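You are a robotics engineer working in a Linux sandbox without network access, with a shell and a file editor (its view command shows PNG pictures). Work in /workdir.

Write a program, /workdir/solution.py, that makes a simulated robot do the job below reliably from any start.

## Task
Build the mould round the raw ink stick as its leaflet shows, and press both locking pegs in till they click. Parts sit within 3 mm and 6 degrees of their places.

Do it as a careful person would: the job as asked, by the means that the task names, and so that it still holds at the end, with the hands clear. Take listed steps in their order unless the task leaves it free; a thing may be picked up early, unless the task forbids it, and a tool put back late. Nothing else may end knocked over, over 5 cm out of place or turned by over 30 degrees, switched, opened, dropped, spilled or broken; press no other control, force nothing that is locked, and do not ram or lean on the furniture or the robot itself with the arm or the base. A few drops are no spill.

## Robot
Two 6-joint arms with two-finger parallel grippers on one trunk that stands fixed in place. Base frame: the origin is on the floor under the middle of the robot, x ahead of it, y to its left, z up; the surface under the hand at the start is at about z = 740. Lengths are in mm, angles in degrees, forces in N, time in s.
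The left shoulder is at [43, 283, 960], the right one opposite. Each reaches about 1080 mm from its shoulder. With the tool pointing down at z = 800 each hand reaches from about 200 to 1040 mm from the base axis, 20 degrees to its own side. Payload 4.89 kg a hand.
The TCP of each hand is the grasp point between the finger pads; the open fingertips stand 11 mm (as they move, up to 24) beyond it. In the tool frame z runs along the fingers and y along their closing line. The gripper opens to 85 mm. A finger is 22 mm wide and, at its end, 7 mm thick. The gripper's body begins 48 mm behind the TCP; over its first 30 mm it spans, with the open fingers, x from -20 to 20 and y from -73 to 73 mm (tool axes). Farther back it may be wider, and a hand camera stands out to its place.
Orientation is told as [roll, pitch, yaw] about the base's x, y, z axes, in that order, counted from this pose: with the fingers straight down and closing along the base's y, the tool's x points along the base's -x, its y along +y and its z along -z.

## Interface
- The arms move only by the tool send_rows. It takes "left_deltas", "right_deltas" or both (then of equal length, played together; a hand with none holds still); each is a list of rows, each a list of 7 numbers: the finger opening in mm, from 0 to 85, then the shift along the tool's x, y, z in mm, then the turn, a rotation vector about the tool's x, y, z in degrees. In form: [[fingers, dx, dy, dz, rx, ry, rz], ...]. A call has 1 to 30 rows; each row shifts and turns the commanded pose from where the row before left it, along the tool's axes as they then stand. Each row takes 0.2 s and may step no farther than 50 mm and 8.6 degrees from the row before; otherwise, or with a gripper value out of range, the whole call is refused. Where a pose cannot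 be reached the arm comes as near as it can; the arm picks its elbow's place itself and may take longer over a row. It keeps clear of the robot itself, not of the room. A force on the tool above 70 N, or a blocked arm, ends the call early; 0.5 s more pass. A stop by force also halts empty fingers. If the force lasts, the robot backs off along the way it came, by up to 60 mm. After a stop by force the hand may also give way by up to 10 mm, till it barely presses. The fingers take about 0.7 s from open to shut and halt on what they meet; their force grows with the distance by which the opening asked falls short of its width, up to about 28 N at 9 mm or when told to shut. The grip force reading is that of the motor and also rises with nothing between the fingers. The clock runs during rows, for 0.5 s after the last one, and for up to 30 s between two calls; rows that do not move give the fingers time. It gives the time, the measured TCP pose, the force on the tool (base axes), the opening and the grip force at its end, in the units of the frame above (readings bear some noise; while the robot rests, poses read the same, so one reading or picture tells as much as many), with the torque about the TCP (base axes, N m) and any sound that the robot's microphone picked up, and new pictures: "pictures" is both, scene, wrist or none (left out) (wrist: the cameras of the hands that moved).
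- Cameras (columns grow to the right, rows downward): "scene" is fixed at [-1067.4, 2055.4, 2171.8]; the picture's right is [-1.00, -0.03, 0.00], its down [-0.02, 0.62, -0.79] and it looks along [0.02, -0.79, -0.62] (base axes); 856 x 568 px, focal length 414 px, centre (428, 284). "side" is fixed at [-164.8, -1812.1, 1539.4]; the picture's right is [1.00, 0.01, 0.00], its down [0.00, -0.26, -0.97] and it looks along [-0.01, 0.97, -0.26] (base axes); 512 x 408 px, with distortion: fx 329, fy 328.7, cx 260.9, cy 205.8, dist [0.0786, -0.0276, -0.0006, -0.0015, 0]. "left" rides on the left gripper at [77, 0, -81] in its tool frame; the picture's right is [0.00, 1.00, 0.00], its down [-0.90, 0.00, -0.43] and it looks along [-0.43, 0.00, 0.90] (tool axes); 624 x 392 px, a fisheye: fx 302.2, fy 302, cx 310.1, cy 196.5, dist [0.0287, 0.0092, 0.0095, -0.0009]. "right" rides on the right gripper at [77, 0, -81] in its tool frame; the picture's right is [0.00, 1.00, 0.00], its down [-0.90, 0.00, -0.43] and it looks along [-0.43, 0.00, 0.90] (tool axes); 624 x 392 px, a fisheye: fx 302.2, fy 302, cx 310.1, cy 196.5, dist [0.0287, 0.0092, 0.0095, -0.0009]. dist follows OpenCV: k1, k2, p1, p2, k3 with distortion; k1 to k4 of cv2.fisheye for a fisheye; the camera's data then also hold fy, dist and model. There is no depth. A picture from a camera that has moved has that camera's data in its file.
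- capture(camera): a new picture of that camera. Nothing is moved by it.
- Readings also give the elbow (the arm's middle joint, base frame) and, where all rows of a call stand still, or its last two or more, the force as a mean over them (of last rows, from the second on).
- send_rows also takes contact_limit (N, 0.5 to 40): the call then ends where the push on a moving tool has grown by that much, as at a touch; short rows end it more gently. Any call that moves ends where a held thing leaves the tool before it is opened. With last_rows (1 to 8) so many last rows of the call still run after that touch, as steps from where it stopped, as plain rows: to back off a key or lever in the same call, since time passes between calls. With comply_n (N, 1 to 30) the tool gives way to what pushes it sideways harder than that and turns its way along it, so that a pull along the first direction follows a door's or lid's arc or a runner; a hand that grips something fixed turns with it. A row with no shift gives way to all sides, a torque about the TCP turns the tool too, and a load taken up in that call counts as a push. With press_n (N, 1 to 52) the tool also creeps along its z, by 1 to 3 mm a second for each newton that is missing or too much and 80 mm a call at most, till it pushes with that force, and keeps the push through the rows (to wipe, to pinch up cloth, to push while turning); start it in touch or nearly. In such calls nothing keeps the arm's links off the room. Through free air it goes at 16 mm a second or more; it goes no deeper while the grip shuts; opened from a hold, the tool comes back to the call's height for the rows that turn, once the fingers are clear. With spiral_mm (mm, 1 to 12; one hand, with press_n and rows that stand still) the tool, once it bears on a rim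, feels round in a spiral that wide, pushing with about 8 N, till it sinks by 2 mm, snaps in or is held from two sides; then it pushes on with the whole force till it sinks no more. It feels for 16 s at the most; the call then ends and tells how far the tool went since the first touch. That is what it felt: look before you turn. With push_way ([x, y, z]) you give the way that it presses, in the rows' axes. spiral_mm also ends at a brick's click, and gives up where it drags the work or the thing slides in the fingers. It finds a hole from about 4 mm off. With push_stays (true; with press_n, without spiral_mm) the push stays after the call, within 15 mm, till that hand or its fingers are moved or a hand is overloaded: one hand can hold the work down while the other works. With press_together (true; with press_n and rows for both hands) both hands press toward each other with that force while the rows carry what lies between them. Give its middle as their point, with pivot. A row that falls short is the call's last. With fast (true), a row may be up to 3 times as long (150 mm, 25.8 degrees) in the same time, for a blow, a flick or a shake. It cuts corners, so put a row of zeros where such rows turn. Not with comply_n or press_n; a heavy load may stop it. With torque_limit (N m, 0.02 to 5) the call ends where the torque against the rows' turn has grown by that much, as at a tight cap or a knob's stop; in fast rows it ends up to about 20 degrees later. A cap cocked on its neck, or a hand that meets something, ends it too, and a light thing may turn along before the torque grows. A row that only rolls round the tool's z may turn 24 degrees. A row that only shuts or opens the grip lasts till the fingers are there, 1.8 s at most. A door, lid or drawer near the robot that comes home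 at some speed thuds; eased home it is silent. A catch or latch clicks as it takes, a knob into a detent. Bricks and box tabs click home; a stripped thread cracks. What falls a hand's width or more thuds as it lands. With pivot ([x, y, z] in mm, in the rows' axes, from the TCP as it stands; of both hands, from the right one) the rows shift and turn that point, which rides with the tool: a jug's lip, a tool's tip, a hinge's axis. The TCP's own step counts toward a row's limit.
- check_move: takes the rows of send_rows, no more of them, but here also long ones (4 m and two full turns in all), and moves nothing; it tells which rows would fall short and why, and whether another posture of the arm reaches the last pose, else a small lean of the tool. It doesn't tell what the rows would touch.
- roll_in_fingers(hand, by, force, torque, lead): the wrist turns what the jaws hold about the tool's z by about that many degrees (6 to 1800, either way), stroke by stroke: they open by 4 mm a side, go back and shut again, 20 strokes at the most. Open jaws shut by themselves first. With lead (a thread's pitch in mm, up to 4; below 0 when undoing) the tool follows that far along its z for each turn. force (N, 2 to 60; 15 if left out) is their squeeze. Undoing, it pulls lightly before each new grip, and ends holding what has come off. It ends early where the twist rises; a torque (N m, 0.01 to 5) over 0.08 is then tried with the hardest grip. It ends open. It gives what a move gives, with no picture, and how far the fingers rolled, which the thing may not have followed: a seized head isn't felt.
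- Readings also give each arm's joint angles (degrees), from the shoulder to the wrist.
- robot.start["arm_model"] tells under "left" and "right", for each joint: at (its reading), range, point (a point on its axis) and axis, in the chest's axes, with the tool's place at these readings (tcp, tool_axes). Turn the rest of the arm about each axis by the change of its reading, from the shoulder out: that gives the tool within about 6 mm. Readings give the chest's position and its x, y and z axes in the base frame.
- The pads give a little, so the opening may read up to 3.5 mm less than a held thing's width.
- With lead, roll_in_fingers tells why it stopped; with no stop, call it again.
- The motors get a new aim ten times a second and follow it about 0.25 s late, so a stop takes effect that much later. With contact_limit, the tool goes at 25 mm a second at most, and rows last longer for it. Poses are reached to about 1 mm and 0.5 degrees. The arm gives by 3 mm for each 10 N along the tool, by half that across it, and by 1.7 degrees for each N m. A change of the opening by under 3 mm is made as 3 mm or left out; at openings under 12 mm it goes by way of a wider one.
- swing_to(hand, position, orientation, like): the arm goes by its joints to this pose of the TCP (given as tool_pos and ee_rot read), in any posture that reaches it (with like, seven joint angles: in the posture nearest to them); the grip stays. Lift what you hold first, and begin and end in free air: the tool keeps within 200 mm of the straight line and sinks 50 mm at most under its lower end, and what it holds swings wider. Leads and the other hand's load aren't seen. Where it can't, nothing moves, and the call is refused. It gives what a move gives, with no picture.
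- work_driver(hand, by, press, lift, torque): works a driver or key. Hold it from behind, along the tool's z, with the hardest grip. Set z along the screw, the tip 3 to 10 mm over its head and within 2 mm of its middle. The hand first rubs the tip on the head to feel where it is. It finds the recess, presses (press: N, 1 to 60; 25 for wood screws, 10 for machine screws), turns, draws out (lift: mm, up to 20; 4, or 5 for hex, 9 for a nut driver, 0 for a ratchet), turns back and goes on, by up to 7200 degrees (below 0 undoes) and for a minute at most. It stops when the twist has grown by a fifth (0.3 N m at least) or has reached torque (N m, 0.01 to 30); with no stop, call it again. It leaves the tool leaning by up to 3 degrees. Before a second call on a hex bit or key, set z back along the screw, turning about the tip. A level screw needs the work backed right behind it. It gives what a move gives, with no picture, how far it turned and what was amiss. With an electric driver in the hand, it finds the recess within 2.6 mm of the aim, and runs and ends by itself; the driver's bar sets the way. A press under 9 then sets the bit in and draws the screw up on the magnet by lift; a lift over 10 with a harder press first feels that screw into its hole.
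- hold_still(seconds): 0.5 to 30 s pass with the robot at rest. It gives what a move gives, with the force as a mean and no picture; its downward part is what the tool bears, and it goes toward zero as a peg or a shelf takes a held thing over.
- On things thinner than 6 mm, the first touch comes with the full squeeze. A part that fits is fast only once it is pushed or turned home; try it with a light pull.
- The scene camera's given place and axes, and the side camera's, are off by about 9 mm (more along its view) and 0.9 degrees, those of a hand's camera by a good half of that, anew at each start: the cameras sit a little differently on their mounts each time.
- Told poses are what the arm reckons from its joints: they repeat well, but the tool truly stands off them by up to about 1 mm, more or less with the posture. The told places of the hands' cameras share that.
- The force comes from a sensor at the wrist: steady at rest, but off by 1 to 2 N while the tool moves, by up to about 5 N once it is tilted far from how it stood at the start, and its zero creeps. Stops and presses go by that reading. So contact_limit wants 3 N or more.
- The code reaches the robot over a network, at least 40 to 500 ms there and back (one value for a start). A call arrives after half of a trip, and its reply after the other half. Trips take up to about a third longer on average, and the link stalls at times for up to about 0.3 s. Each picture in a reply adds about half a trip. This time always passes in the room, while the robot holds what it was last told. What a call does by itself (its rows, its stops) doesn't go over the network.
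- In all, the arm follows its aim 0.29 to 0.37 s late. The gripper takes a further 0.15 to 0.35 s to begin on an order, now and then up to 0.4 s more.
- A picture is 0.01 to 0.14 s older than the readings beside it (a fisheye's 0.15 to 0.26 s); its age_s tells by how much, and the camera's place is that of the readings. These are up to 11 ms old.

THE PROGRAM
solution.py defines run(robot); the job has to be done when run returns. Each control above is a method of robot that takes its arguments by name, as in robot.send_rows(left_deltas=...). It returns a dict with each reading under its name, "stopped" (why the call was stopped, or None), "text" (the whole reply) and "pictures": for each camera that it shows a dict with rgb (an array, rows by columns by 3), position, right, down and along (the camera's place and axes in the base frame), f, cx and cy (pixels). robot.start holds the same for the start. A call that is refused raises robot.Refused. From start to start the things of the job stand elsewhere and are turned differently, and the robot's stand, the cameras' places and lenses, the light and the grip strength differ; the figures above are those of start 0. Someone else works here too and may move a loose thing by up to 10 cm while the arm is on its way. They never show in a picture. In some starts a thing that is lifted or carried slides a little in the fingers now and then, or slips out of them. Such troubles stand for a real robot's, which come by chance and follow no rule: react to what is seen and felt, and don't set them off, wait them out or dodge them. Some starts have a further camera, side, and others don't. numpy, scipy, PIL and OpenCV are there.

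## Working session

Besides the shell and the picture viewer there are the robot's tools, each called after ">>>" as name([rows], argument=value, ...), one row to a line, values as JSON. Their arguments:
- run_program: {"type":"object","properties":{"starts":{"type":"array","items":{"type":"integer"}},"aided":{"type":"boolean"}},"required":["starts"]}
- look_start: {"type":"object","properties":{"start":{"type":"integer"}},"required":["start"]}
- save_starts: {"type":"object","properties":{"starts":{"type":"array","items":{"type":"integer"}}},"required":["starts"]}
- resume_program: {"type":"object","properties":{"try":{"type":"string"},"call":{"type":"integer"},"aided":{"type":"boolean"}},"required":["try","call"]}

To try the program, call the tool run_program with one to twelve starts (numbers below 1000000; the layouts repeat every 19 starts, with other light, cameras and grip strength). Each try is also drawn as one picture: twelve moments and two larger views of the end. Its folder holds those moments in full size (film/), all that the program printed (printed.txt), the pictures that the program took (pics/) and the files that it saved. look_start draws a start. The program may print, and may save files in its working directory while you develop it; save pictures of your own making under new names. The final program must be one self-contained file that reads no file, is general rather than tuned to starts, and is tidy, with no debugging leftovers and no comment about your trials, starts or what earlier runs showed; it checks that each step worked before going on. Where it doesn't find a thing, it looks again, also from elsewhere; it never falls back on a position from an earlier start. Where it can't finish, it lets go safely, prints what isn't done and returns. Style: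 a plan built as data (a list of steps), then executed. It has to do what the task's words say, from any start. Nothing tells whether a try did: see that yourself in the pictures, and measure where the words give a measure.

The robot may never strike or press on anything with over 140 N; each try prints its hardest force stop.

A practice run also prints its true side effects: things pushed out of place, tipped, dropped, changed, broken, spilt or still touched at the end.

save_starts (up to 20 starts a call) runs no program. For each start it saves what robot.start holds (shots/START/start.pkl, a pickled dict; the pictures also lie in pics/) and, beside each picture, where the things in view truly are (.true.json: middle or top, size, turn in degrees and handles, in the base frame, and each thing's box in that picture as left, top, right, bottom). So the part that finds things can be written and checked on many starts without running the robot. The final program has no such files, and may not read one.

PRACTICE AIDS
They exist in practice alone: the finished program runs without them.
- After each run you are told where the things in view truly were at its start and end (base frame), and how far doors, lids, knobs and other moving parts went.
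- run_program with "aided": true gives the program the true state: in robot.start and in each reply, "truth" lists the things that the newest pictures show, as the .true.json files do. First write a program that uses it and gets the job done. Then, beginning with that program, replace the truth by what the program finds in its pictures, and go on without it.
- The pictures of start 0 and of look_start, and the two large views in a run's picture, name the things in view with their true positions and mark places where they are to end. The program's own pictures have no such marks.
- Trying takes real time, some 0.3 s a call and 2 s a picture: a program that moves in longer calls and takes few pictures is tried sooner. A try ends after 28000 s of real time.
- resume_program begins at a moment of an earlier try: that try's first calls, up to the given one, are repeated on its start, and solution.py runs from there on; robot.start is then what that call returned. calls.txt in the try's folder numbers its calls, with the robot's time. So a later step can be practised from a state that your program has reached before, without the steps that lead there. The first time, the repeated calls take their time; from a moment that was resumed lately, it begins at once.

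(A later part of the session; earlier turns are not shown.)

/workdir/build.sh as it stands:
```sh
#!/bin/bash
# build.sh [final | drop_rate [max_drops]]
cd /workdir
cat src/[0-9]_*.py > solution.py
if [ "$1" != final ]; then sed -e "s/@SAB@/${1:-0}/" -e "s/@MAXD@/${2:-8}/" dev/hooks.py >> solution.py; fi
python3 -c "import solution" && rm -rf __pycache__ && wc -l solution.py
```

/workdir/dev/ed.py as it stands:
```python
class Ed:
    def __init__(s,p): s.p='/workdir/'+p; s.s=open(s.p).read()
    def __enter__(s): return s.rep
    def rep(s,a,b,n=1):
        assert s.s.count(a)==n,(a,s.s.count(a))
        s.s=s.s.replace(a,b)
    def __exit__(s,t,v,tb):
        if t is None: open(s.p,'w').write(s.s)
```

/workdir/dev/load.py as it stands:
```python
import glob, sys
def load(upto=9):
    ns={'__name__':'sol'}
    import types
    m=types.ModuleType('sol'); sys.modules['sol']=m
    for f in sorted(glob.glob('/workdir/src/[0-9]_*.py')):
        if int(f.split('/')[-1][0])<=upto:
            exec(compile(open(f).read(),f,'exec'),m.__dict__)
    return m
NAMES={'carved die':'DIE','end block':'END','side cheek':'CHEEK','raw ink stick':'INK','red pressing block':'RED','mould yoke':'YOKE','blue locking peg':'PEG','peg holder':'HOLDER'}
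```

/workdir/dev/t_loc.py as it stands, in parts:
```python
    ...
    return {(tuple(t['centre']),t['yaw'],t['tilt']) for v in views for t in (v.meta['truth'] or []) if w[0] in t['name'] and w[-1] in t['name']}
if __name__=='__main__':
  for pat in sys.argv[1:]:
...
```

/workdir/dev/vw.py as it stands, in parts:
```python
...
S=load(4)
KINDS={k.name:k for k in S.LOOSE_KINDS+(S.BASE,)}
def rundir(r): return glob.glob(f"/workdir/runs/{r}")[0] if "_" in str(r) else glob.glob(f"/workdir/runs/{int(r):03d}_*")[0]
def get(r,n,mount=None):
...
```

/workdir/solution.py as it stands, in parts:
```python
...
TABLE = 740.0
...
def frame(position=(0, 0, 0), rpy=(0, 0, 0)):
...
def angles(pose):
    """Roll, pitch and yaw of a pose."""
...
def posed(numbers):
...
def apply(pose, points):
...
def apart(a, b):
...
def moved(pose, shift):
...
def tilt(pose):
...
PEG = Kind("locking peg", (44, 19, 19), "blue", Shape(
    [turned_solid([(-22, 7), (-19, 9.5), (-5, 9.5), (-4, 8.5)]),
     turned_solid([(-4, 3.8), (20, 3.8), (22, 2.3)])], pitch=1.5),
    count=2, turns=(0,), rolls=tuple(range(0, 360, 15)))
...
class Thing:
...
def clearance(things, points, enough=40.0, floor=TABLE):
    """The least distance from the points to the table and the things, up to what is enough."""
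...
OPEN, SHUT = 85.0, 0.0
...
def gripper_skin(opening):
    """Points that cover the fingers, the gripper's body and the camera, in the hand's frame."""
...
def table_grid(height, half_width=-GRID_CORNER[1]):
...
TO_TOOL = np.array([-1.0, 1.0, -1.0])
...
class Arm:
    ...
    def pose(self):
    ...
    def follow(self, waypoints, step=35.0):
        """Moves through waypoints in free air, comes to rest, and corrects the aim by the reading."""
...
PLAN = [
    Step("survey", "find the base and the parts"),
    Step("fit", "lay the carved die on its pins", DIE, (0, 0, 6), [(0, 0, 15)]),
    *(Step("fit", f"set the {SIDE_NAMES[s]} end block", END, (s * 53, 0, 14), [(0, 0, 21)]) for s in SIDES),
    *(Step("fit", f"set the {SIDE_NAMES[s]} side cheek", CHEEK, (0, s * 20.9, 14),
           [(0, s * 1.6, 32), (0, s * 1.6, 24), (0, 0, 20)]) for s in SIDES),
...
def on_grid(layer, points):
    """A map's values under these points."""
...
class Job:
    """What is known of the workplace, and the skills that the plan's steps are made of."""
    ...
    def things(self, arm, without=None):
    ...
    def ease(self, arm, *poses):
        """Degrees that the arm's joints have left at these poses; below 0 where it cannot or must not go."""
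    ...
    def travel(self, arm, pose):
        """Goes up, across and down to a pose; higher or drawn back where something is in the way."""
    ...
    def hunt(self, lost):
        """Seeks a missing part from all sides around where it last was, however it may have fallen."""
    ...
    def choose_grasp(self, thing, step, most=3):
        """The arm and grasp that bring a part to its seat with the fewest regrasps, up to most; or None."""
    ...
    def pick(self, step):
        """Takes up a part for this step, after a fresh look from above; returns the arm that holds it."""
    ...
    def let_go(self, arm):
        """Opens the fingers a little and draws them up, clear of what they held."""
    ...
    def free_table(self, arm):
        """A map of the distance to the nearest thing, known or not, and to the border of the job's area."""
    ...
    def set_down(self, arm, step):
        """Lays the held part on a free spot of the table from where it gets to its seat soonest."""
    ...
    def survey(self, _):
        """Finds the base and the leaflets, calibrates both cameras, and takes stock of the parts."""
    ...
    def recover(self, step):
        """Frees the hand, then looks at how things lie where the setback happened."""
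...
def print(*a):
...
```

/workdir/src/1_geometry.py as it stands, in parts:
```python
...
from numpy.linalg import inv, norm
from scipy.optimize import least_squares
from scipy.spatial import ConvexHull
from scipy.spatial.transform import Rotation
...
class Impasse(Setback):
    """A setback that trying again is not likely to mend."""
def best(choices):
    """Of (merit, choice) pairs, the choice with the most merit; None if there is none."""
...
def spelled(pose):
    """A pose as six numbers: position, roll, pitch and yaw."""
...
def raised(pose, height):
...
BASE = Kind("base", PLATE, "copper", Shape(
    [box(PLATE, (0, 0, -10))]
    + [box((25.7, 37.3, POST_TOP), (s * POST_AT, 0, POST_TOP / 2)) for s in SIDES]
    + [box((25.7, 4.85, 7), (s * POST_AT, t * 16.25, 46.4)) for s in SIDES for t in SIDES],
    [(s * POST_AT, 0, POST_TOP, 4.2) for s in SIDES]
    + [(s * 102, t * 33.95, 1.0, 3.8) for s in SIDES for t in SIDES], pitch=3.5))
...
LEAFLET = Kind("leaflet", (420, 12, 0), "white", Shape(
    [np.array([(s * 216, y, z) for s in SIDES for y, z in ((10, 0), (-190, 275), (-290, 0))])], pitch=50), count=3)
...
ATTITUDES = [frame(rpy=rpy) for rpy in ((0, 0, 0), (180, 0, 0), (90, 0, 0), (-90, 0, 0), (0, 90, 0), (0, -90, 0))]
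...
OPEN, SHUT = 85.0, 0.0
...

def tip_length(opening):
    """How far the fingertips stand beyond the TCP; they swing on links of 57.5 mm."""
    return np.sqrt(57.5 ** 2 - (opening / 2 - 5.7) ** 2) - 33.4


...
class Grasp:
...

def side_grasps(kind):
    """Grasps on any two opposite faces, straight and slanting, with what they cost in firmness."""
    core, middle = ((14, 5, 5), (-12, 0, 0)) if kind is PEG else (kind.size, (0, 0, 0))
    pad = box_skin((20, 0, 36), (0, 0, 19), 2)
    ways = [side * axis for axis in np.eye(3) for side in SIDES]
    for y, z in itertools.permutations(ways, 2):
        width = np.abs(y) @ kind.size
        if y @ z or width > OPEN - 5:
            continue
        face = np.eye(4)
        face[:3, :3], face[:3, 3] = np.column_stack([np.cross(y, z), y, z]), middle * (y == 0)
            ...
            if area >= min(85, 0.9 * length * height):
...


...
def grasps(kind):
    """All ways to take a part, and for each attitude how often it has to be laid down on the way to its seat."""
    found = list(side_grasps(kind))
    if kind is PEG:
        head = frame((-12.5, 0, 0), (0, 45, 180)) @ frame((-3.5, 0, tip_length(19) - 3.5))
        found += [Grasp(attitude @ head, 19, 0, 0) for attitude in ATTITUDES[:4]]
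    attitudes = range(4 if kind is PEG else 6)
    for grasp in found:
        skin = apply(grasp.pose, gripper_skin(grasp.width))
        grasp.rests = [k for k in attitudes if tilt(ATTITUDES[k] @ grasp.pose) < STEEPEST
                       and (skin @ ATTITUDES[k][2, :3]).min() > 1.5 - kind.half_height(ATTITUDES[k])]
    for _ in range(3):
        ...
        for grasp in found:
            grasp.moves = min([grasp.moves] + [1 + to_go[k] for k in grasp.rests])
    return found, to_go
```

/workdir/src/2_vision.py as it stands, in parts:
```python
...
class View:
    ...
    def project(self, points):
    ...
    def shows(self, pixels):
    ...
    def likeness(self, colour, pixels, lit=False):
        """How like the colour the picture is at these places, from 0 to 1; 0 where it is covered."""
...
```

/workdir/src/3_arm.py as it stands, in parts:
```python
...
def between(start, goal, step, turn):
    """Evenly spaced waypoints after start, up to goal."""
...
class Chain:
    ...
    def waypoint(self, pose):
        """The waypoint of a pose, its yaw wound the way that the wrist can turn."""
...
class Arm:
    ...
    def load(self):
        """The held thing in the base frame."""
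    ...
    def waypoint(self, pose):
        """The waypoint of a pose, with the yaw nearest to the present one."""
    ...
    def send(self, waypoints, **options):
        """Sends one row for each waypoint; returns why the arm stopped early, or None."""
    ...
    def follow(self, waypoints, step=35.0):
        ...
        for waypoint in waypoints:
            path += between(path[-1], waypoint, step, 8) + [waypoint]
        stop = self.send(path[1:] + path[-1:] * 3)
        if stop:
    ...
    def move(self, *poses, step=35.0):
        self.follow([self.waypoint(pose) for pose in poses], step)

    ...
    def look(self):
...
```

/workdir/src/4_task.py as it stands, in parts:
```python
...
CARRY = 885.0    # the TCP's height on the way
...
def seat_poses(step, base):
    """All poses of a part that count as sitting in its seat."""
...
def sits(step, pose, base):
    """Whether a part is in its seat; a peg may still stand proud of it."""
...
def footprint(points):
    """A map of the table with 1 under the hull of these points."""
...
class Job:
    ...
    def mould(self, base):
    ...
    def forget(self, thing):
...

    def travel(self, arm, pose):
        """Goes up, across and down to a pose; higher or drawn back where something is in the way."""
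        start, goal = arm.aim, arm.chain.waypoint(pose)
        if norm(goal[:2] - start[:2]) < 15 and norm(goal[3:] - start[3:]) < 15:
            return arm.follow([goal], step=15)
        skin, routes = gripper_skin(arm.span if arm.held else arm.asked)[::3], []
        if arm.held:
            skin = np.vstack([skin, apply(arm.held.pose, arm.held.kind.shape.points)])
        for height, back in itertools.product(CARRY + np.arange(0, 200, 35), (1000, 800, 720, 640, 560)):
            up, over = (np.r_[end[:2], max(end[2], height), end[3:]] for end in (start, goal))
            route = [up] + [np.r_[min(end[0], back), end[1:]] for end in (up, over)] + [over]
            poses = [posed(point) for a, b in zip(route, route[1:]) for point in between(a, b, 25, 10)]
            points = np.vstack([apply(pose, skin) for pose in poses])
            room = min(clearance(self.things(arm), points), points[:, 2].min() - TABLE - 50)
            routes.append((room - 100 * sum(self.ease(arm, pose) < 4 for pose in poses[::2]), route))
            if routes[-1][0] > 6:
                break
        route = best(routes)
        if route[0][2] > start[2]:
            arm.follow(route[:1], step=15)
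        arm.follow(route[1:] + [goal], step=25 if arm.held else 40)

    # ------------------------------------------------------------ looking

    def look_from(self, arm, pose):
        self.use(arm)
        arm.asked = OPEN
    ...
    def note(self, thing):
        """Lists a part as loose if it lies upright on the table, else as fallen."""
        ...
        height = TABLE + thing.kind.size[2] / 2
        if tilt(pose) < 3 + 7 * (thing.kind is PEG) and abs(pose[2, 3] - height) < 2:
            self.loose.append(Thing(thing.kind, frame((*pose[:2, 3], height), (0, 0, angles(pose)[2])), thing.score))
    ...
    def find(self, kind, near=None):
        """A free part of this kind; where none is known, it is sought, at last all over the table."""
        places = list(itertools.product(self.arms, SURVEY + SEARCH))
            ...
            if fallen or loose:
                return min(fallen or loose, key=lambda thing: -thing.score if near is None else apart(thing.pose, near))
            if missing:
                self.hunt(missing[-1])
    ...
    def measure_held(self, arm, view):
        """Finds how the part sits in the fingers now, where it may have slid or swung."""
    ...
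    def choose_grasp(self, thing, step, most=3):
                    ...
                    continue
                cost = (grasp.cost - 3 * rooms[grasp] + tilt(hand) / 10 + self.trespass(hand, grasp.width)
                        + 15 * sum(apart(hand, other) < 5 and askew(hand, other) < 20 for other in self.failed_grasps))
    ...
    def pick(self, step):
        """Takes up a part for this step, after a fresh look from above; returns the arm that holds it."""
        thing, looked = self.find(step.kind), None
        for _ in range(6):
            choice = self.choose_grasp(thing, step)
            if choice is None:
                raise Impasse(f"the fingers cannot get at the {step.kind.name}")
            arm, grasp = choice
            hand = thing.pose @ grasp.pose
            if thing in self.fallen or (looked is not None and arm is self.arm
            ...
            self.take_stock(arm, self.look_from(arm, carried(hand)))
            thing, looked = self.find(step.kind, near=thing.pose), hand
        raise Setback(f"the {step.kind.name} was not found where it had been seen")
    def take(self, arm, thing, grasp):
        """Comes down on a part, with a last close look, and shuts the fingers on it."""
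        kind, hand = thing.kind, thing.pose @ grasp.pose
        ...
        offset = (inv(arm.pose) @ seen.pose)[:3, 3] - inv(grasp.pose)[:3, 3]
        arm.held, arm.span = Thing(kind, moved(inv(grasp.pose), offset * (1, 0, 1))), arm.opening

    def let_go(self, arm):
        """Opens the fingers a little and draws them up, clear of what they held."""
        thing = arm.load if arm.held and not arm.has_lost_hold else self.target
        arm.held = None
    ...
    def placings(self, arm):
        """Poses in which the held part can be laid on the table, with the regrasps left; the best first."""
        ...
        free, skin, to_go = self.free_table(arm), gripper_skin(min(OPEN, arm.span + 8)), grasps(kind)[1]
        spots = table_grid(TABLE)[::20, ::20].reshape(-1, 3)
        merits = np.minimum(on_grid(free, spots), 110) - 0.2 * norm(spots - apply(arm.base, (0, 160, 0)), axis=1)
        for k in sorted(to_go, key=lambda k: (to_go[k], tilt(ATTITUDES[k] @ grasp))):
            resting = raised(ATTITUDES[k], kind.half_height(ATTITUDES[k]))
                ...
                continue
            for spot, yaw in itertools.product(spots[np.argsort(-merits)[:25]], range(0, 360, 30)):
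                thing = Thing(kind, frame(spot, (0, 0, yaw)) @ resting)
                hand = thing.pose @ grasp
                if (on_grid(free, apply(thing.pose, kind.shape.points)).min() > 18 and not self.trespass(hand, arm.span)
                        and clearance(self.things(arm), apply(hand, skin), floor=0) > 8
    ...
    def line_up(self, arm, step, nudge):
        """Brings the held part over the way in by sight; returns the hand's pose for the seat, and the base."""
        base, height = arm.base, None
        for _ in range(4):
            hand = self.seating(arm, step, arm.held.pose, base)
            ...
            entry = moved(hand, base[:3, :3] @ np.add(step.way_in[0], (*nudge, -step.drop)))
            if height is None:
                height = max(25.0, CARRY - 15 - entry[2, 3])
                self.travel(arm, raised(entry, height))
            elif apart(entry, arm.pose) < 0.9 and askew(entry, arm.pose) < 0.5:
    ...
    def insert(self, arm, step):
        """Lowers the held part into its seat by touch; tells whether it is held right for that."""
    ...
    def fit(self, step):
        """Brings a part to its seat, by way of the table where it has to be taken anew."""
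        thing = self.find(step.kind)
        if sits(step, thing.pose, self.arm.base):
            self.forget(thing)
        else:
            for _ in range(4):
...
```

```bash
cd /workdir && cat > dev/exp_drop.py <<'E'


def run(robot):
    job = Job(robot)
    job.survey(None)
    step = next(s for s in PLAN if s.kind is PEG)
    dice = _random.Random(int(robot.start["left_tool_pos"][0] * 10))
    base = job.arm.base
    for trial in range(12):
        try:
            job.fallen = [t for t in job.fallen if job.choose_grasp(t, step)]
            job.loose = [t for t in job.loose if t.kind is not PEG or job.choose_grasp(t, step)]
            if not any(t.kind is PEG for t in job.loose + job.fallen):
                break
            arm = job.pick(step)
            free = job.free_table(arm)
            spots = table_grid(TABLE)[::10, ::10].reshape(-1, 3)
            spots = spots[spots[:, 0] > base[0, 3] - 120]
            spot = spots[on_grid(free, spots).argmax()]
            h, speed, vertical = (12, 40, 110)[trial % 3], dice.choice((8, 25)), trial % 2
            hands = []
            for yaw in range(0, 360, 30):
                peg = frame(spot + (0, 0, h + (22 if vertical else 9.5)), (0, 90 * vertical, yaw))
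                for roll in PEG.symmetries:
                    hand = peg @ roll @ inv(arm.held.pose)
                    if tilt(hand) < 47 and abs(hand[2, 1]) < 0.1:
                        if job.ease(arm, hand) > 20 and clearance(job.things(arm), apply(hand, gripper_skin(30)), floor=0) > 25:
                            hands.append(hand)
            if not hands:
                job.set_down(arm, step)
                continue
            hand = dice.choice(hands)
            job.travel(arm, moved(hand, (0, -speed * 3, 0)))
            held, arm.held = arm.held, None
            path = [arm.aim + np.r_[0, speed * k, 0, 0, 0, 0] for k in range(1, 6)]
            steps = [inv(posed(a)) @ posed(b) for a, b in zip([arm.aim] + path, path)]
            rows = [[SHUT if k < 1 else arm.span + 10, *(s[:3, 3] * TO_TOOL), 0, 0, 0] for k, s in enumerate(steps)]
            arm.reply = robot.send_rows(**{f"{arm.side}_deltas": np.round(rows, 3).tolist()}, pictures="none")
            arm.aim, arm.asked = path[-1], arm.span + 10
            arm.follow([arm.aim])
            before = [t.pose for t in job.loose + job.fallen if t.kind is PEG]
            lost = Thing(PEG, hand @ held.pose)
            job.let_go(arm)
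            job.missing.append(lost)
            job.hunt(lost)
            new = [t for t in job.loose + job.fallen if t.kind is PEG and all(apart(t.pose, p) > 8 for p in before)]
            print("DROP h", h, "speed", speed * 5, "vertical", vertical, "yaw", round(angles(lost.pose)[2]) if not vertical else "-", "went",
                  [(t.pose[:2, 3] - lost.pose[:2, 3]).round().tolist() for t in new], "free", round(float(on_grid(free, spot[None])[0])))
        except (Setback, robot.Refused) as e:
            print("setback", e)
            job.recover(step)
E
./build.sh 0 && cat dev/exp_drop.py >> solution.py
```

```text
1702 solution.py
```

>>> run_program(starts=[1,3])

```text
start 1: the program ran to its end; ended at 967 s after 359 calls; force stops 0; side effects: none; picture: runs/014_start1/film.png
truly, at the start (base frame, mm): carved die middle [617.0, 249.0, 746.0], turned -67.0 degrees; end block middle [601.0, 29.0, 754.0], turned -156.0 degrees; side cheek middle [550.0, -144.0, 754.0], turned 175.0 degrees; end block middle [506.0, 217.0, 754.0], turned -63.0 degrees; side cheek middle [717.0, -295.0, 754.0], turned 2.0 degrees; raw ink stick middle [764.0, -11.0, 746.0], turned 104.0 degrees; red pressing block middle [545.0, -33.0, 749.0], turned 15.0 degrees; mould yoke middle [492.0, -276.0, 746.0], turned 85.0 degrees; blue locking peg middle [519.0, 130.0, 749.0], turned 139.0 degrees; blue locking peg middle [615.0, -362.0, 749.0], turned 82.0 degrees; brass brush cap middle [620.0, 385.0, 761.0], turned -90.0 degrees; peg holder middle [567.0, -298.0, 756.0], turned -90.0 degrees; cork stopper middle [697.0, 387.0, 751.0], turned -90.0 degrees; pocket brush middle [539.0, 435.0, 752.0], turned 0.0 degrees; white mixing dish middle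 [620.0, 462.0, 749.0], turned -90.0 degrees; teal water pot middle [697.0, 465.0, 761.0], turned -90.0 degrees
truly, at the end (base frame, mm): carved die middle [675.0, 189.0, 746.0], turned -68.0 degrees; end block middle [601.0, 28.0, 754.0], turned -157.0 degrees; side cheek middle [550.0, -144.0, 754.0], turned 175.0 degrees; end block middle [506.0, 217.0, 754.0], turned -63.0 degrees; side cheek middle [717.0, -295.0, 754.0], turned 2.0 degrees; raw ink stick middle [764.0, -11.0, 746.0], turned 104.0 degrees; red pressing block middle [545.0, -33.0, 749.0], turned 15.0 degrees; mould yoke middle [492.0, -276.0, 746.0], turned 85.0 degrees; blue locking peg middle [679.0, 130.0, 762.0], turned 111.0 degrees; blue locking peg middle [615.0, -362.0, 749.0], turned 82.0 degrees; cork stopper middle [697.0, 387.0, 751.0], turned -90.0 degrees; brass brush cap middle [620.0, 385.0, 761.0], turned -90.0 degrees; mould leaflet middle [903.0, -100.0, 873.0], turned -90.0 degrees; teal water pot middle [697.0, 465.0, 761.0], turned -90.0 degrees; white mixing dish middle [620.0, 462.0, 749.0], turned -90.0 degrees; peg holder middle [567.0, -298.0, 756.0], turned -90.0 degrees
DROP h 12 speed 40 vertical 0 yaw -90 went [[3.0, -16.0]] free 72
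DROP h 40 speed 125 vertical 1 yaw - went [[-0.0, 3.0]] free 63
DROP h 110 speed 125 vertical 0 yaw 90 went [[2.0, -5.0]] free 65
setback the left arm fell short
DROP h 110 speed 40 vertical 1 yaw - went [[1.0, -6.0]] free 84
DROP h 12 speed 40 vertical 0 yaw -150 went [[-0.0, -11.0]] free 65
DROP h 40 speed 40 vertical 1 yaw - went [[-0.0, -4.0]] free 92
DROP h 110 speed 125 vertical 0 yaw 30 went [[-37.0, 85.0]] free 65
DROP h 40 speed 125 vertical 0 yaw -120 went [[0.0, -26.0]] free 77
DROP h 110 speed 125 vertical 1 yaw - went [[-1.0, 50.0]] free 65

start 3: the program ran to its end; ended at 886 s after 337 calls; force stops 0; side effects: none; picture: runs/014_start3/film.png
truly, at the start (base frame, mm): carved die middle [679.0, 339.0, 746.0], turned 40.0 degrees; end block middle [530.0, 227.0, 754.0], turned 111.0 degrees; side cheek middle [740.0, -293.0, 754.0], turned -49.0 degrees; end block middle [476.0, 5.0, 754.0], turned -178.0 degrees; side cheek middle [725.0, -179.0, 754.0], turned -29.0 degrees; raw ink stick middle [529.0, 165.0, 746.0], turned 13.0 degrees; red pressing block middle [734.0, 187.0, 749.0], turned -89.0 degrees; mould yoke middle [600.0, 121.0, 746.0], turned 89.0 degrees; blue locking peg middle [542.0, -57.0, 749.0], turned 179.0 degrees; blue locking peg middle [510.0, -298.0, 749.0], turned -163.0 degrees; peg holder middle [567.0, -198.0, 756.0], turned -90.0 degrees; brass brush cap middle [620.0, 485.0, 761.0], turned -90.0 degrees; cork stopper middle [697.0, 487.0, 751.0], turned -90.0 degrees; mould leaflet middle [906.0, -17.0, 873.0], turned -91.0 degrees
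truly, at the end (base frame, mm): carved die middle [679.0, 339.0, 746.0], turned 39.0 degrees; end block middle [530.0, 227.0, 754.0], turned 111.0 degrees; side cheek middle [740.0, -293.0, 754.0], turned -49.0 degrees; end block middle [476.0, 5.0, 754.0], turned -178.0 degrees; side cheek middle [725.0, -179.0, 754.0], turned -29.0 degrees; raw ink stick middle [529.0, 165.0, 746.0], turned 13.0 degrees; red pressing block middle [734.0, 187.0, 749.0], turned -89.0 degrees; mould yoke middle [600.0, 121.0, 746.0], turned 89.0 degrees; blue locking peg middle [722.0, 249.0, 750.0], turned -64.0 degrees; blue locking peg middle [657.0, -309.0, 750.0], turned -1.0 degrees; cork stopper middle [697.0, 487.0, 751.0], turned -90.0 degrees; brass brush cap middle [620.0, 485.0, 761.0], turned -90.0 degrees; teal water pot middle [697.0, 565.0, 761.0], turned -90.0 degrees; white mixing dish middle [620.0, 562.0, 749.0], turned -90.0 degrees; blue-bound cane middle [525.0, -705.0, 755.0], turned -179.0 degrees; pocket brush middle [539.0, 535.0, 752.0], turned 0.0 degrees
DROP h 40 speed 125 vertical 1 yaw - went [[-4.0, -9.0]] free 55
DROP h 110 speed 40 vertical 0 yaw 90 went [[66.0, 54.0]] free 51
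DROP h 12 speed 40 vertical 1 yaw - went [[1.0, -12.0]] free 52
DROP h 40 speed 125 vertical 0 yaw 60 went [[33.0, -42.0]] free 52
DROP h 110 speed 40 vertical 1 yaw - went [[-1.0, -5.0]] free 56
DROP h 40 speed 125 vertical 1 yaw - went [[-2.0, -3.0]] free 71
DROP h 110 speed 125 vertical 0 yaw 120 went [[21.0, -85.0]] free 54
DROP h 40 speed 40 vertical 0 yaw 180 went [[62.0, 9.0]] free 54
setback the fingers met something at the locking peg
```

```bash
cd /workdir && cat > dev/mkjob.py <<'E'
import sys,time; sys.path.insert(0,'/workdir/dev')
from vw import *
class R:
    Refused=RuntimeError
def mkjob(run,n,bare=True):
    st=int(run.split('start')[1]); import os
    r=R(); r.start=pickle.load(open(f'/workdir/shots/{st if os.path.exists(f"/workdir/shots/{st}") else st%19}/start.pkl','rb'))
    job=S.Job(r); v=get(run,n); m=v.meta
    for a in job.arms: a.base=m['base']
    arm=job.arm=job.arms[m['side']=='right']; arm.mount=m['mount']
    arm.reply=dict(r.start); p=S.spelled(m['hand']); arm.reply.update({f'{arm.side}_tool_pos':p[:3],f'{arm.side}_ee_rot':p[3:],f'{arm.side}_opening':m['opening']}); arm.aim=p
    job.leaflets=[S.Thing(S.LEAFLET,p) for p in m['leaflets']]
    for nme,p in m['loose']: job.note(S.Thing(KINDS[nme],p))
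    fits=[s for s in S.PLAN if s.action=='fit']
    for nme,p in m['seated']:
        job.seated[min((s for s in fits if s.kind.name==nme),key=lambda s:np.linalg.norm(p[:3,3]-s.seat))]=S.Thing(KINDS[nme],p)
    if m['held']: arm.held=S.Thing(KINDS[m['held'][0]],m['held'][1]); arm.span=m['opening']
    first=next(mm for mm in (pickle.load(open(f'{rundir(run)}/v{k:03d}.pkl','rb')) for k in range(10,40)) if mm['loose'])
    pts=np.vstack([S.apply(p,KINDS[nme].shape.corners) for nme,p in first['loose']]+[S.apply(first['base'],S.BASE.shape.corners)])
    job.outside=cv2.distanceTransform(1-S.footprint(pts),cv2.DIST_L2,3)*S.GRID
    if bare:
        lines=open(f'{rundir(run)}/log.txt').read().split('\n'); last=None; ks=[0,1,2,3]
        for l in lines:
            if l.startswith('  view'): last=int(l.split()[0][4:])
            if l.startswith('> hunt'): pass
            if l.startswith('  stock') and 18<last<n: ks.append(last)
        for k in ks:
            w=get(run,k); cells=S.table_grid(S.TABLE); px=w.project(cells)
            steep=w.shows(px)&(np.linalg.norm(cells-w.eye,axis=2)<1.5*(w.eye[2]-S.TABLE))
            job.bare[steep]=w.likeness('table',px)[steep]>0.5
    return job,arm,v
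E
grep -n "  view8[2-5] \|  view9[4-6] " runs/013_start108/log.txt; python3 - <<'E'
import sys; sys.path.insert(0,'/workdir/dev')
from mkjob import *
job,arm,v=mkjob('013_start108',84)
free=job.free_table(arm)
im=np.dstack([job.bare*120,np.clip(free*3,0,255),(job.outside<25)*120]).astype(np.uint8)[::-1,::-1]
cv2.imwrite('/workdir/view/v.png',cv2.resize(im,None,fx=2,fy=2,interpolation=cv2.INTER_NEAREST))
kind,grasp=arm.held.kind,np.linalg.inv(arm.held.pose)
print(kind.name,S.grasps(kind)[1],[round(S.tilt(a@grasp)) for a in S.ATTITUDES])
t=time.time()
import itertools
for th,m in itertools.islice(job.placings(arm),30): print(m,S.spelled(th.pose).round(), S.spelled(th.pose@grasp).round())
print(time.time()-t)
E
```

```text
259:  view82 t=707.8 left [579.5, -12.0, 800.1, 0.3, -25.0, -90.2] open 79.6
266:  view83 t=723.9 left [579.6, -11.4, 795.0, 0.0, -24.9, -90.1] open 85.2
273:  view84 t=733.9 left [580.1, -11.3, 799.6, 0.1, -25.0, -90.1] open 79.6
280:  view85 t=750.0 left [579.7, -11.4, 793.9, 0.0, -25.0, -90.0] open 85.2
325:  view94 t=840.7 left [580.0, -10.8, 793.3, 0.1, -25.2, -90.4] open 85.2
332:  view95 t=857.6 left [540.4, 87.8, 793.4, -0.6, 65.1, -90.5] open 79.6
338:  view96 t=879.0 left [539.9, 100.1, 885.3, -0.2, 0.1, -0.2] open 85.2
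pressing block {0: 0, 1: 0, 2: 1, 3: 1, 4: 1, 5: 1} [65, 115, 25, 155, 90, 90]
1 [580. -20. 752.  90.  -0. 180.] [580. -11. 764.   0. -25. -90.]
1 [ 580.  -20.  752.   90.   -0. -150.] [576. -12. 764.   0. -25. -60.]
1 [ 580.  -20.  752.   90.   -0. -120.] [572. -16. 764.   0. -25. -30.]
1 [580. -20. 752.  90.  -0. -90.] [571. -20. 764.   0. -25.  -0.]
1 [580. -20. 752.  90.  -0. -60.] [572. -24. 764.   0. -25.  30.]
1 [580. 100. 752.  90.  -0.   0.] [580.  91. 764.   0. -25.  90.]
1 [580. 100. 752.  90.  -0. 180.] [580. 109. 764.   0. -25. -90.]
1 [580. 100. 752.  90.  -0. -90.] [571. 100. 764.   0. -25.  -0.]
1 [580. 100. 752.  90.  -0. -60.] [572.  96. 764.   0. -25.  30.]
1 [580. 100. 752.  90.  -0. -30.] [576.  92. 764.   0. -25.  60.]
1 [ 580.   20.  752.   90.   -0. -150.] [576.  28. 764.   0. -25. -60.]
1 [ 580.   20.  752.   90.   -0. -120.] [572.  24. 764.   0. -25. -30.]
1 [580.  20. 752.  90.  -0. -90.] [571.  20. 764.   0. -25.  -0.]
1 [580.  60. 752.  90.  -0. -90.] [571.  60. 764.   0. -25.  -0.]
1 [580.  60. 752.  90.  -0. -60.] [572.  56. 764.   0. -25.  30.]
1 [540. 140. 752.  90.  -0. 120.] [ 548.  144.  764.    0.  -25. -150.]
1 [540. 140. 752.  90.  -0. 150.] [ 544.  148.  764.    0.  -25. -120.]
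1 [540. 140. 752.  90.  -0. -60.] [532. 136. 764.   0. -25.  30.]
1 [540. 140. 752.  90.  -0. -30.] [536. 132. 764.   0. -25.  60.]
1 [620. 340. 752.  90.  -0.   0.] [620. 331. 764.   0. -25.  90.]
1 [620. 340. 752.  90.  -0.  30.] [624. 332. 764.   0. -25. 120.]
1 [620. 340. 752.  90.  -0.  60.] [628. 336. 764.   0. -25. 150.]
1 [620. 340. 752.  90.  -0. -60.] [612. 336. 764.   0. -25.  30.]
1 [620. 340. 752.  90.  -0. -30.] [616. 332. 764.   0. -25.  60.]
1 [660. 340. 752.  90.  -0.   0.] [660. 331. 764.   0. -25.  90.]
1 [660. 340. 752.  90.  -0.  30.] [664. 332. 764.   0. -25. 120.]
1 [660. 340. 752.  90.  -0.  60.] [668. 336. 764.   0. -25. 150.]
1 [ 660.  340.  752.   90.   -0. -120.] [652. 344. 764.   0. -25. -30.]
1 [660. 340. 752.  90.  -0. -90.] [651. 340. 764.   0. -25.  -0.]
1 [660. 340. 752.  90.  -0. -60.] [652. 336. 764.   0. -25.  30.]
0.5503833293914795
```

View /workdir/view/v.png

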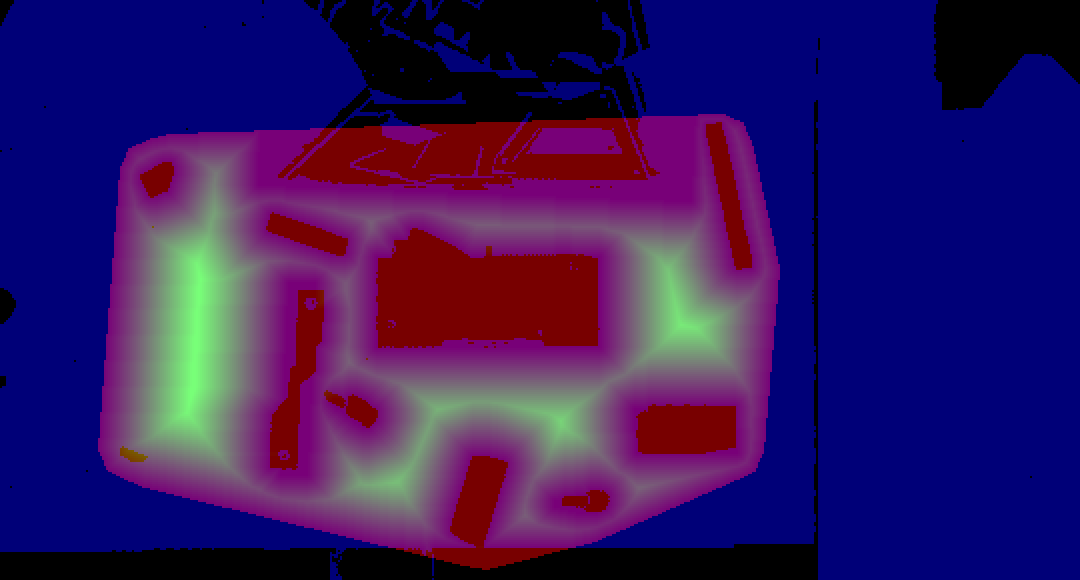

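```bash
cd /workdir && cp -r src dev/src_v2 && python3 - <<'E'
import sys; sys.path.insert(0,'/workdir/dev')
from ed import Ed
with Ed('src/1_geometry.py') as rep:
    rep('''from scipy.optimize import least_squares
''','''from scipy.ndimage import maximum_filter1d
from scipy.optimize import least_squares
''')
    rep('''def side_grasps(kind):
    """Grasps on any two opposite faces, straight and slanting, with what they cost in firmness."""
    core, middle = ((14, 5, 5), (-12, 0, 0)) if kind is PEG else (kind.size, (0, 0, 0))
    pad''','''def side_grasps(kind, size, core, middle=(0, 0, 0)):
    """Grasps across a part's size, straight and slanting, with what they cost in firmness.

    The pads have to lie on the core, a box round middle.
    """
    pad''')
    rep('''        width = np.abs(y) @ kind.size
''','''        width = np.abs(y) @ size
''')
    rep('''    found = list(side_grasps(kind))
    if kind is PEG:
        head = frame((-12.5, 0, 0), (0, 45, 180)) @ frame((-3.5, 0, tip_length(19) - 3.5))
        found += [Grasp(attitude @ head, 19, 0, 0) for attitude in ATTITUDES[:4]]
''','''    if kind is PEG:
        head = frame((-12.5, 0, 0), (0, 45, 180)) @ frame((-3.5, 0, tip_length(19) - 3.5))
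        found = [*(Grasp(attitude @ head, 19, 0, 0) for attitude in ATTITUDES[:4]),
                 *side_grasps(kind, kind.size, (14, 5, 5), (-12, 0, 0)),
                 *side_grasps(kind, (OPEN, 7.6, 7.6), (12, 5, 5), (12, 0, 0))]
    else:
        found = list(side_grasps(kind, kind.size, kind.size))
''')
    rep('''            grasp.moves = min([grasp.moves] + [1 + to_go[k] for k in grasp.rests])
''','''            grasp.moves = min([grasp.moves] + [1 + to_go[k] for k in grasp.rests])
    for grasp in found:
        grasp.cost += min((leaning_cost(ATTITUDES[k] @ grasp.pose) for k in grasp.rests if to_go[k] < grasp.moves),
                          default=0)
''')
    rep('''def tip_length(opening):''','''def leaning_cost(hand):
    return (tilt(hand) / 25) ** 3


def tip_length(opening):''')
with Ed('src/3_arm.py') as rep:
    rep('''            path += between(path[-1], waypoint, step, 8) + [waypoint]
        stop = self.send(path[1:] + path[-1:] * 3)''','''            path += between(path[-1], waypoint, step, 8)
        stop = self.send(path[1:] + path[-1:] * 4)''')
    rep('''        self.follow([self.waypoint(pose) for pose in poses], step)''','''        self.follow([self.waypoint(pose) for pose in poses for _ in range(2)][:-1], step)''')
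with Ed('src/4_task.py') as rep:
    s=rep.__self__.s
    a=s.index('    def travel('); b=s.index('    # ------------------------------------------------------------ looking')
    rep(s[a:b],'''    def travel(self, arm, pose):
        """Goes to a pose over what is in the way, a part as low as that allows; drawn back from the leaflets."""
        start, goal = arm.aim, arm.chain.waypoint(pose)
        if norm(goal[:2] - start[:2]) < 15 and norm(goal[3:] - start[3:]) < 15:
            return arm.follow([goal], step=15)
        skin, things, routes = gripper_skin(arm.span if arm.held else arm.asked)[::3], self.things(arm), []
        if arm.held:
            skin = np.vstack([skin, apply(arm.held.pose, arm.held.kind.shape.points)])
        pace, floor = (25, TABLE + 18) if arm.held else (40, TABLE + 80)
        low_things = [thing for thing in things if thing.kind is not LEAFLET]
        for extra, back in itertools.product(range(0, 250, 40), (1000, 800, 720, 640, 560)):
            corners = [start, *(np.r_[min(end[0], back), end[1:]] for end in (start, goal)), goal]
            route = np.array([point for a, b in zip(corners, corners[1:]) for point in between(a, b, pace, 8)])
            for point in route:
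                while clearance(low_things, apply(posed(point), skin), floor=floor + extra) < 18:
                    point[2] += 6
            route[:, 2] = maximum_filter1d(route[:, 2], 3)
            room = clearance(self.leaflets, np.vstack([apply(posed(point), skin) for point in route]))
            routes.append((room - 100 * sum(self.ease(arm, posed(point)) < 4 for point in route[::2]), route))
            if routes[-1][0] > 6:
                break
        route = best(routes)
        up = between(start, np.r_[start[:2], max(start[2], route[0][2]), start[3:]], 15, 8)
        arm.follow([*up, *route, route[-1], *between(route[-1], goal, 15, 8)], step=pace + 1)

''')
    rep('''        if tilt(pose) < 3 + 7 * (thing.kind is PEG) and abs(pose[2, 3] - height) < 2:''','''        if tilt(pose) < 9 and abs(pose[2, 3] - height) < 2:''')
    rep('''        """A free part of this kind; where none is known, it is sought, at last all over the table."""''','''        """The free parts of this kind; where none is known, it is sought, at last all over the table."""''')
    rep('''                return min(fallen or loose, key=lambda thing: -thing.score if near is None else apart(thing.pose, near))
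''','''                return fallen + sorted(loose, key=lambda thing: -thing.score if near is None else apart(thing.pose, near))
''')
    rep('''- 3 * rooms[grasp] + tilt(hand) / 10 + self.trespass''','''- 3 * rooms[grasp] + leaning_cost(hand) + self.trespass''')
    rep('''        thing, looked = self.find(step.kind), None
        for _ in range(6):
            choice = self.choose_grasp(thing, step)
            if choice is None:
                raise Impasse(f"the fingers cannot get at the {step.kind.name}")
            arm, grasp = choice
''','''        things, looked = self.find(step.kind), None
        for _ in range(6):
            for thing in things:
                if choice := self.choose_grasp(thing, step):
                    break
            else:
                self.target = things[0]
                raise Impasse(f"the fingers cannot get at the {step.kind.name}")
            arm, grasp = choice
''')
    rep('''            thing, looked = self.find(step.kind, near=thing.pose), hand''','''            things, looked = self.find(step.kind, near=thing.pose), hand''')
    rep('''        """Comes down on a part, with a last close look, and shuts the fingers on it."""''','''        """Comes down on a part with a last close look, lifts it, and looks at how it sits in the fingers."""''')
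    rep('''        arm.held, arm.span = Thing(kind, moved(inv(grasp.pose), offset * (1, 0, 1))), arm.opening
''','''        arm.held, arm.span = Thing(kind, moved(inv(grasp.pose), offset * (1, 0, 1))), arm.opening
        self.bare |= cv2.dilate(footprint(apply(thing.pose, kind.shape.corners)), np.ones((21, 21), np.uint8))
        arm.move(moved(posed(arm.aim), 20 * way), step=6)
        self.measure_held(arm, arm.look())
''')
    rep('''        merits = np.minimum(on_grid(free, spots), 110) - 0.2 * norm(spots - apply(arm.base, (0, 160, 0)), axis=1)
''','''        spots = spots[on_grid(free, spots) > 25]
        merits = np.minimum(on_grid(free, spots), 110) - 0.2 * norm(spots - apply(arm.base, (0, 160, 0)), axis=1)
''')
    rep('''table_grid(TABLE)[::20, ::20].reshape(-1, 3)''','''table_grid(TABLE)[::15, ::15].reshape(-1, 3)''')
    rep('''spots[np.argsort(-merits)[:25]], range(0, 360, 30)):''','''spots[np.argsort(-merits)], range(0, 360, 30)):''')
    rep('''.min() > 18 and not self.trespass''','''.min() > 15 and not self.trespass''')
    rep('''        base, height = arm.base, None
        for _ in range(4):''','''        base = arm.base
        for looks in range(4):''')
    rep('''            if height is None:
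                height = max(25.0, CARRY - 15 - entry[2, 3])
                self.travel(arm, raised(entry, height))''','''            if not looks:
                self.travel(arm, raised(entry, 16))''')
    rep('''        thing = self.find(step.kind)
        if sits(step, thing.pose, self.arm.base):
            self.forget(thing)
        else:''','''        thing = next((thing for thing in self.find(step.kind) if sits(step, thing.pose, self.arm.base)), None)
        if thing:
            self.forget(thing)
        else:''')
E
cat > dev/t_layouts.py <<'E'
import sys; sys.path.insert(0,'/workdir/dev')
from mkjob import *
L=pickle.load(open('/workdir/dev/layouts.pkl','rb'))
def layout_job(k,turn=0):
    r=R(); r.start=pickle.load(open(f'/workdir/shots/{k}/start.pkl','rb')); job=S.Job(r)
    h=[t for t in L[k] if t['name']=='peg holder']
    cap=[t for t in L[k] if t['name']=='brass brush cap']; cane=[t for t in L[k] if t['name']=='blue-bound cane']
    c=(np.array(h[0]['centre'][:2])+(130,198)) if h else np.array(cap[0]['centre'][:2])+(77,-485)
    base=S.frame((*c,760),(0,0,90))
    for a in job.arms: a.base=base
    lf=[t for t in L[k] if t['name']=='mould leaflet']
    job.leaflets=[S.Thing(S.LEAFLET,S.frame((lf[0]['centre'][0]-98 if lf else c[0]+95,lf[0]['centre'][1] if lf else c[1],740),(0,0,90)))]
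    for t in L[k]:
        if t['name'] in NAMES:
            kind=getattr(S,NAMES[t['name']])
            job.loose.append(S.Thing(kind,S.frame((*t['centre'][:2],740+kind.size[2]/2),(0,0,t['yaw']+(turn if kind is S.PEG else 0)))))
    pts=np.vstack([S.apply(t.pose,t.kind.shape.corners) for t in job.loose+job.mould(base)])
    job.outside=cv2.distanceTransform(1-S.footprint(pts),cv2.DIST_L2,3)*S.GRID
    job.bare[:]=1
    return job
if __name__=='__main__':
  for k in sorted(L):
    job=layout_job(k); out=[]
    for step in S.PLAN:
        if step.action!='fit': continue
        things=job.find(step.kind)
        if step.kind is S.PEG:
            th=things[0]; res=[]
            for turn in (0,90,180,270):
                t2=S.Thing(S.PEG,th.pose@S.frame(rpy=(0,0,turn))); job.forget(th); job.loose.append(t2)
                ch=job.choose_grasp(t2,step); res.append('X' if not ch else str(ch[1].moves)+('s' if ch[1].width<10 else 'e' if ch[1].width>40 else '')); job.forget(t2)
            out.append('peg'+'/'.join(res))
        else:
            for th in things:
                ch=job.choose_grasp(th,step)
                if ch: break
            out.append(f"{step.kind.name.split()[0][:4]}:"+('X' if not ch else f"{ch[0].side[0]}{ch[1].moves}c{ch[1].cost:.0f}"))
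            job.forget(th)
        job.seated[step]=S.Thing(step.kind,S.seat_poses(step,np.eye(4))[0])
    print(k,' '.join(out),flush=True)
E
python3 dev/t_layouts.py
```

```text
0 carv:l0c0 end:l0c0 end:r0c0 side:r0c0 side:r0c0 ink:r0c0 pres:r0c0 yoke:r0c0 peg1/1/0/0 peg0/0/0/0
1 carv:r0c0 end:r0c0 end:r0c0 side:r0c0 side:r0c0 ink:r1c10 pres:r0c0 yoke:r0c0 peg0/0/0/0 peg0/0/1s/1
2 carv:r0c0 end:l0c0 end:l0c0 side:r0c0 side:r0c0 ink:r0c0 pres:l0c0 yoke:r0c0 peg1/0/0/0 peg1/0/0/1s
3 carv:l0c0 end:r0c0 end:r0c0 side:r0c0 side:r0c0 ink:r0c0 pres:l0c0 yoke:r0c0 peg0/0/0/0 peg1/1/0/0
4 carv:l0c0 end:l0c0 end:l0c0 side:r0c0 side:r0c0 ink:l0c0 pres:l0c0 yoke:r0c0 peg0/0/0/0 peg1s/X/1/X
5 carv:r0c0 end:r0c0 end:r0c0 side:r0c9 side:r0c0 ink:l0c0 pres:l0c0 yoke:r0c0 peg1/0/0/0 peg1/1/0/0
6 carv:l0c0 end:l0c0 end:l0c0 side:r0c0 side:r0c0 ink:l0c0 pres:l0c0 yoke:r0c0 peg1/0/0/1 peg0/1/0/0
7 carv:r0c0 end:r0c0 end:r0c0 side:r0c2 side:r0c0 ink:r0c0 pres:l0c0 yoke:r0c0 peg1/1s/1/0 peg0/1/0/1
8 carv:r0c0 end:r0c0 end:r0c0 side:r0c0 side:r0c0 ink:l0c0 pres:r0c0 yoke:r0c0 peg0/0/0/0 peg1e/1s/1e/1
9 carv:l0c0 end:l0c0 end:r0c0 side:r0c0 side:r0c0 ink:l0c0 pres:l0c0 yoke:r0c0 peg1e/1s/0/0 peg1/0/0/0
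10 carv:l0c0 end:r0c0 end:l0c0 side:r0c0 side:r0c0 ink:r0c0 pres:l0c0 yoke:r0c0 peg1/0/0/1 peg0/1/0/0
11 carv:r0c0 end:r0c0 end:r0c0 side:r0c0 side:r0c28 ink:r0c0 pres:r0c0 yoke:r0c0 peg0/0/1/1 peg1s/1s/0/0
12 carv:r0c1 end:r0c0 end:r0c0 side:r0c0 side:r0c0 ink:r0c0 pres:l0c0 yoke:r0c0 peg0/1/0/0 peg1/1/1s/1s
13 carv:l0c0 end:r0c0 end:l0c0 side:r0c0 side:r0c0 ink:l0c0 pres:r0c0 yoke:r0c0 peg1/0/0/0 peg1s/1/0/0
14 carv:l0c0 end:l0c0 end:l0c0 side:r0c0 side:r0c9 ink:l0c0 pres:r0c0 yoke:r0c0 peg0/1/1/0 peg1s/1s/0/0
15 carv:r0c0 end:r0c0 end:l0c0 side:r0c0 side:r0c4 ink:l0c0 pres:l0c0 yoke:l0c0 peg1e/0/0/1s peg0/0/1/0
16 carv:r0c0 end:r0c1 end:r0c0 side:r0c0 side:r0c0 ink:r0c0 pres:r0c0 yoke:r0c0 peg0/0/0/0 peg1/0/1s/1
17 carv:l1c13 end:r0c0 end:r0c0 side:r0c9 side:r0c0 ink:r0c0 pres:l0c0 yoke:r0c0 peg1s/X/1/X peg1e/1/0/0
18 carv:r0c8 end:l0c0 end:l0c0 side:r0c0 side:r0c0 ink:l0c0 pres:l0c0 yoke:r0c0 peg1/0/0/1 peg0/1e/1/0
```

```bash
cd /workdir && ./build.sh 0
```

```text
1724 solution.py
```

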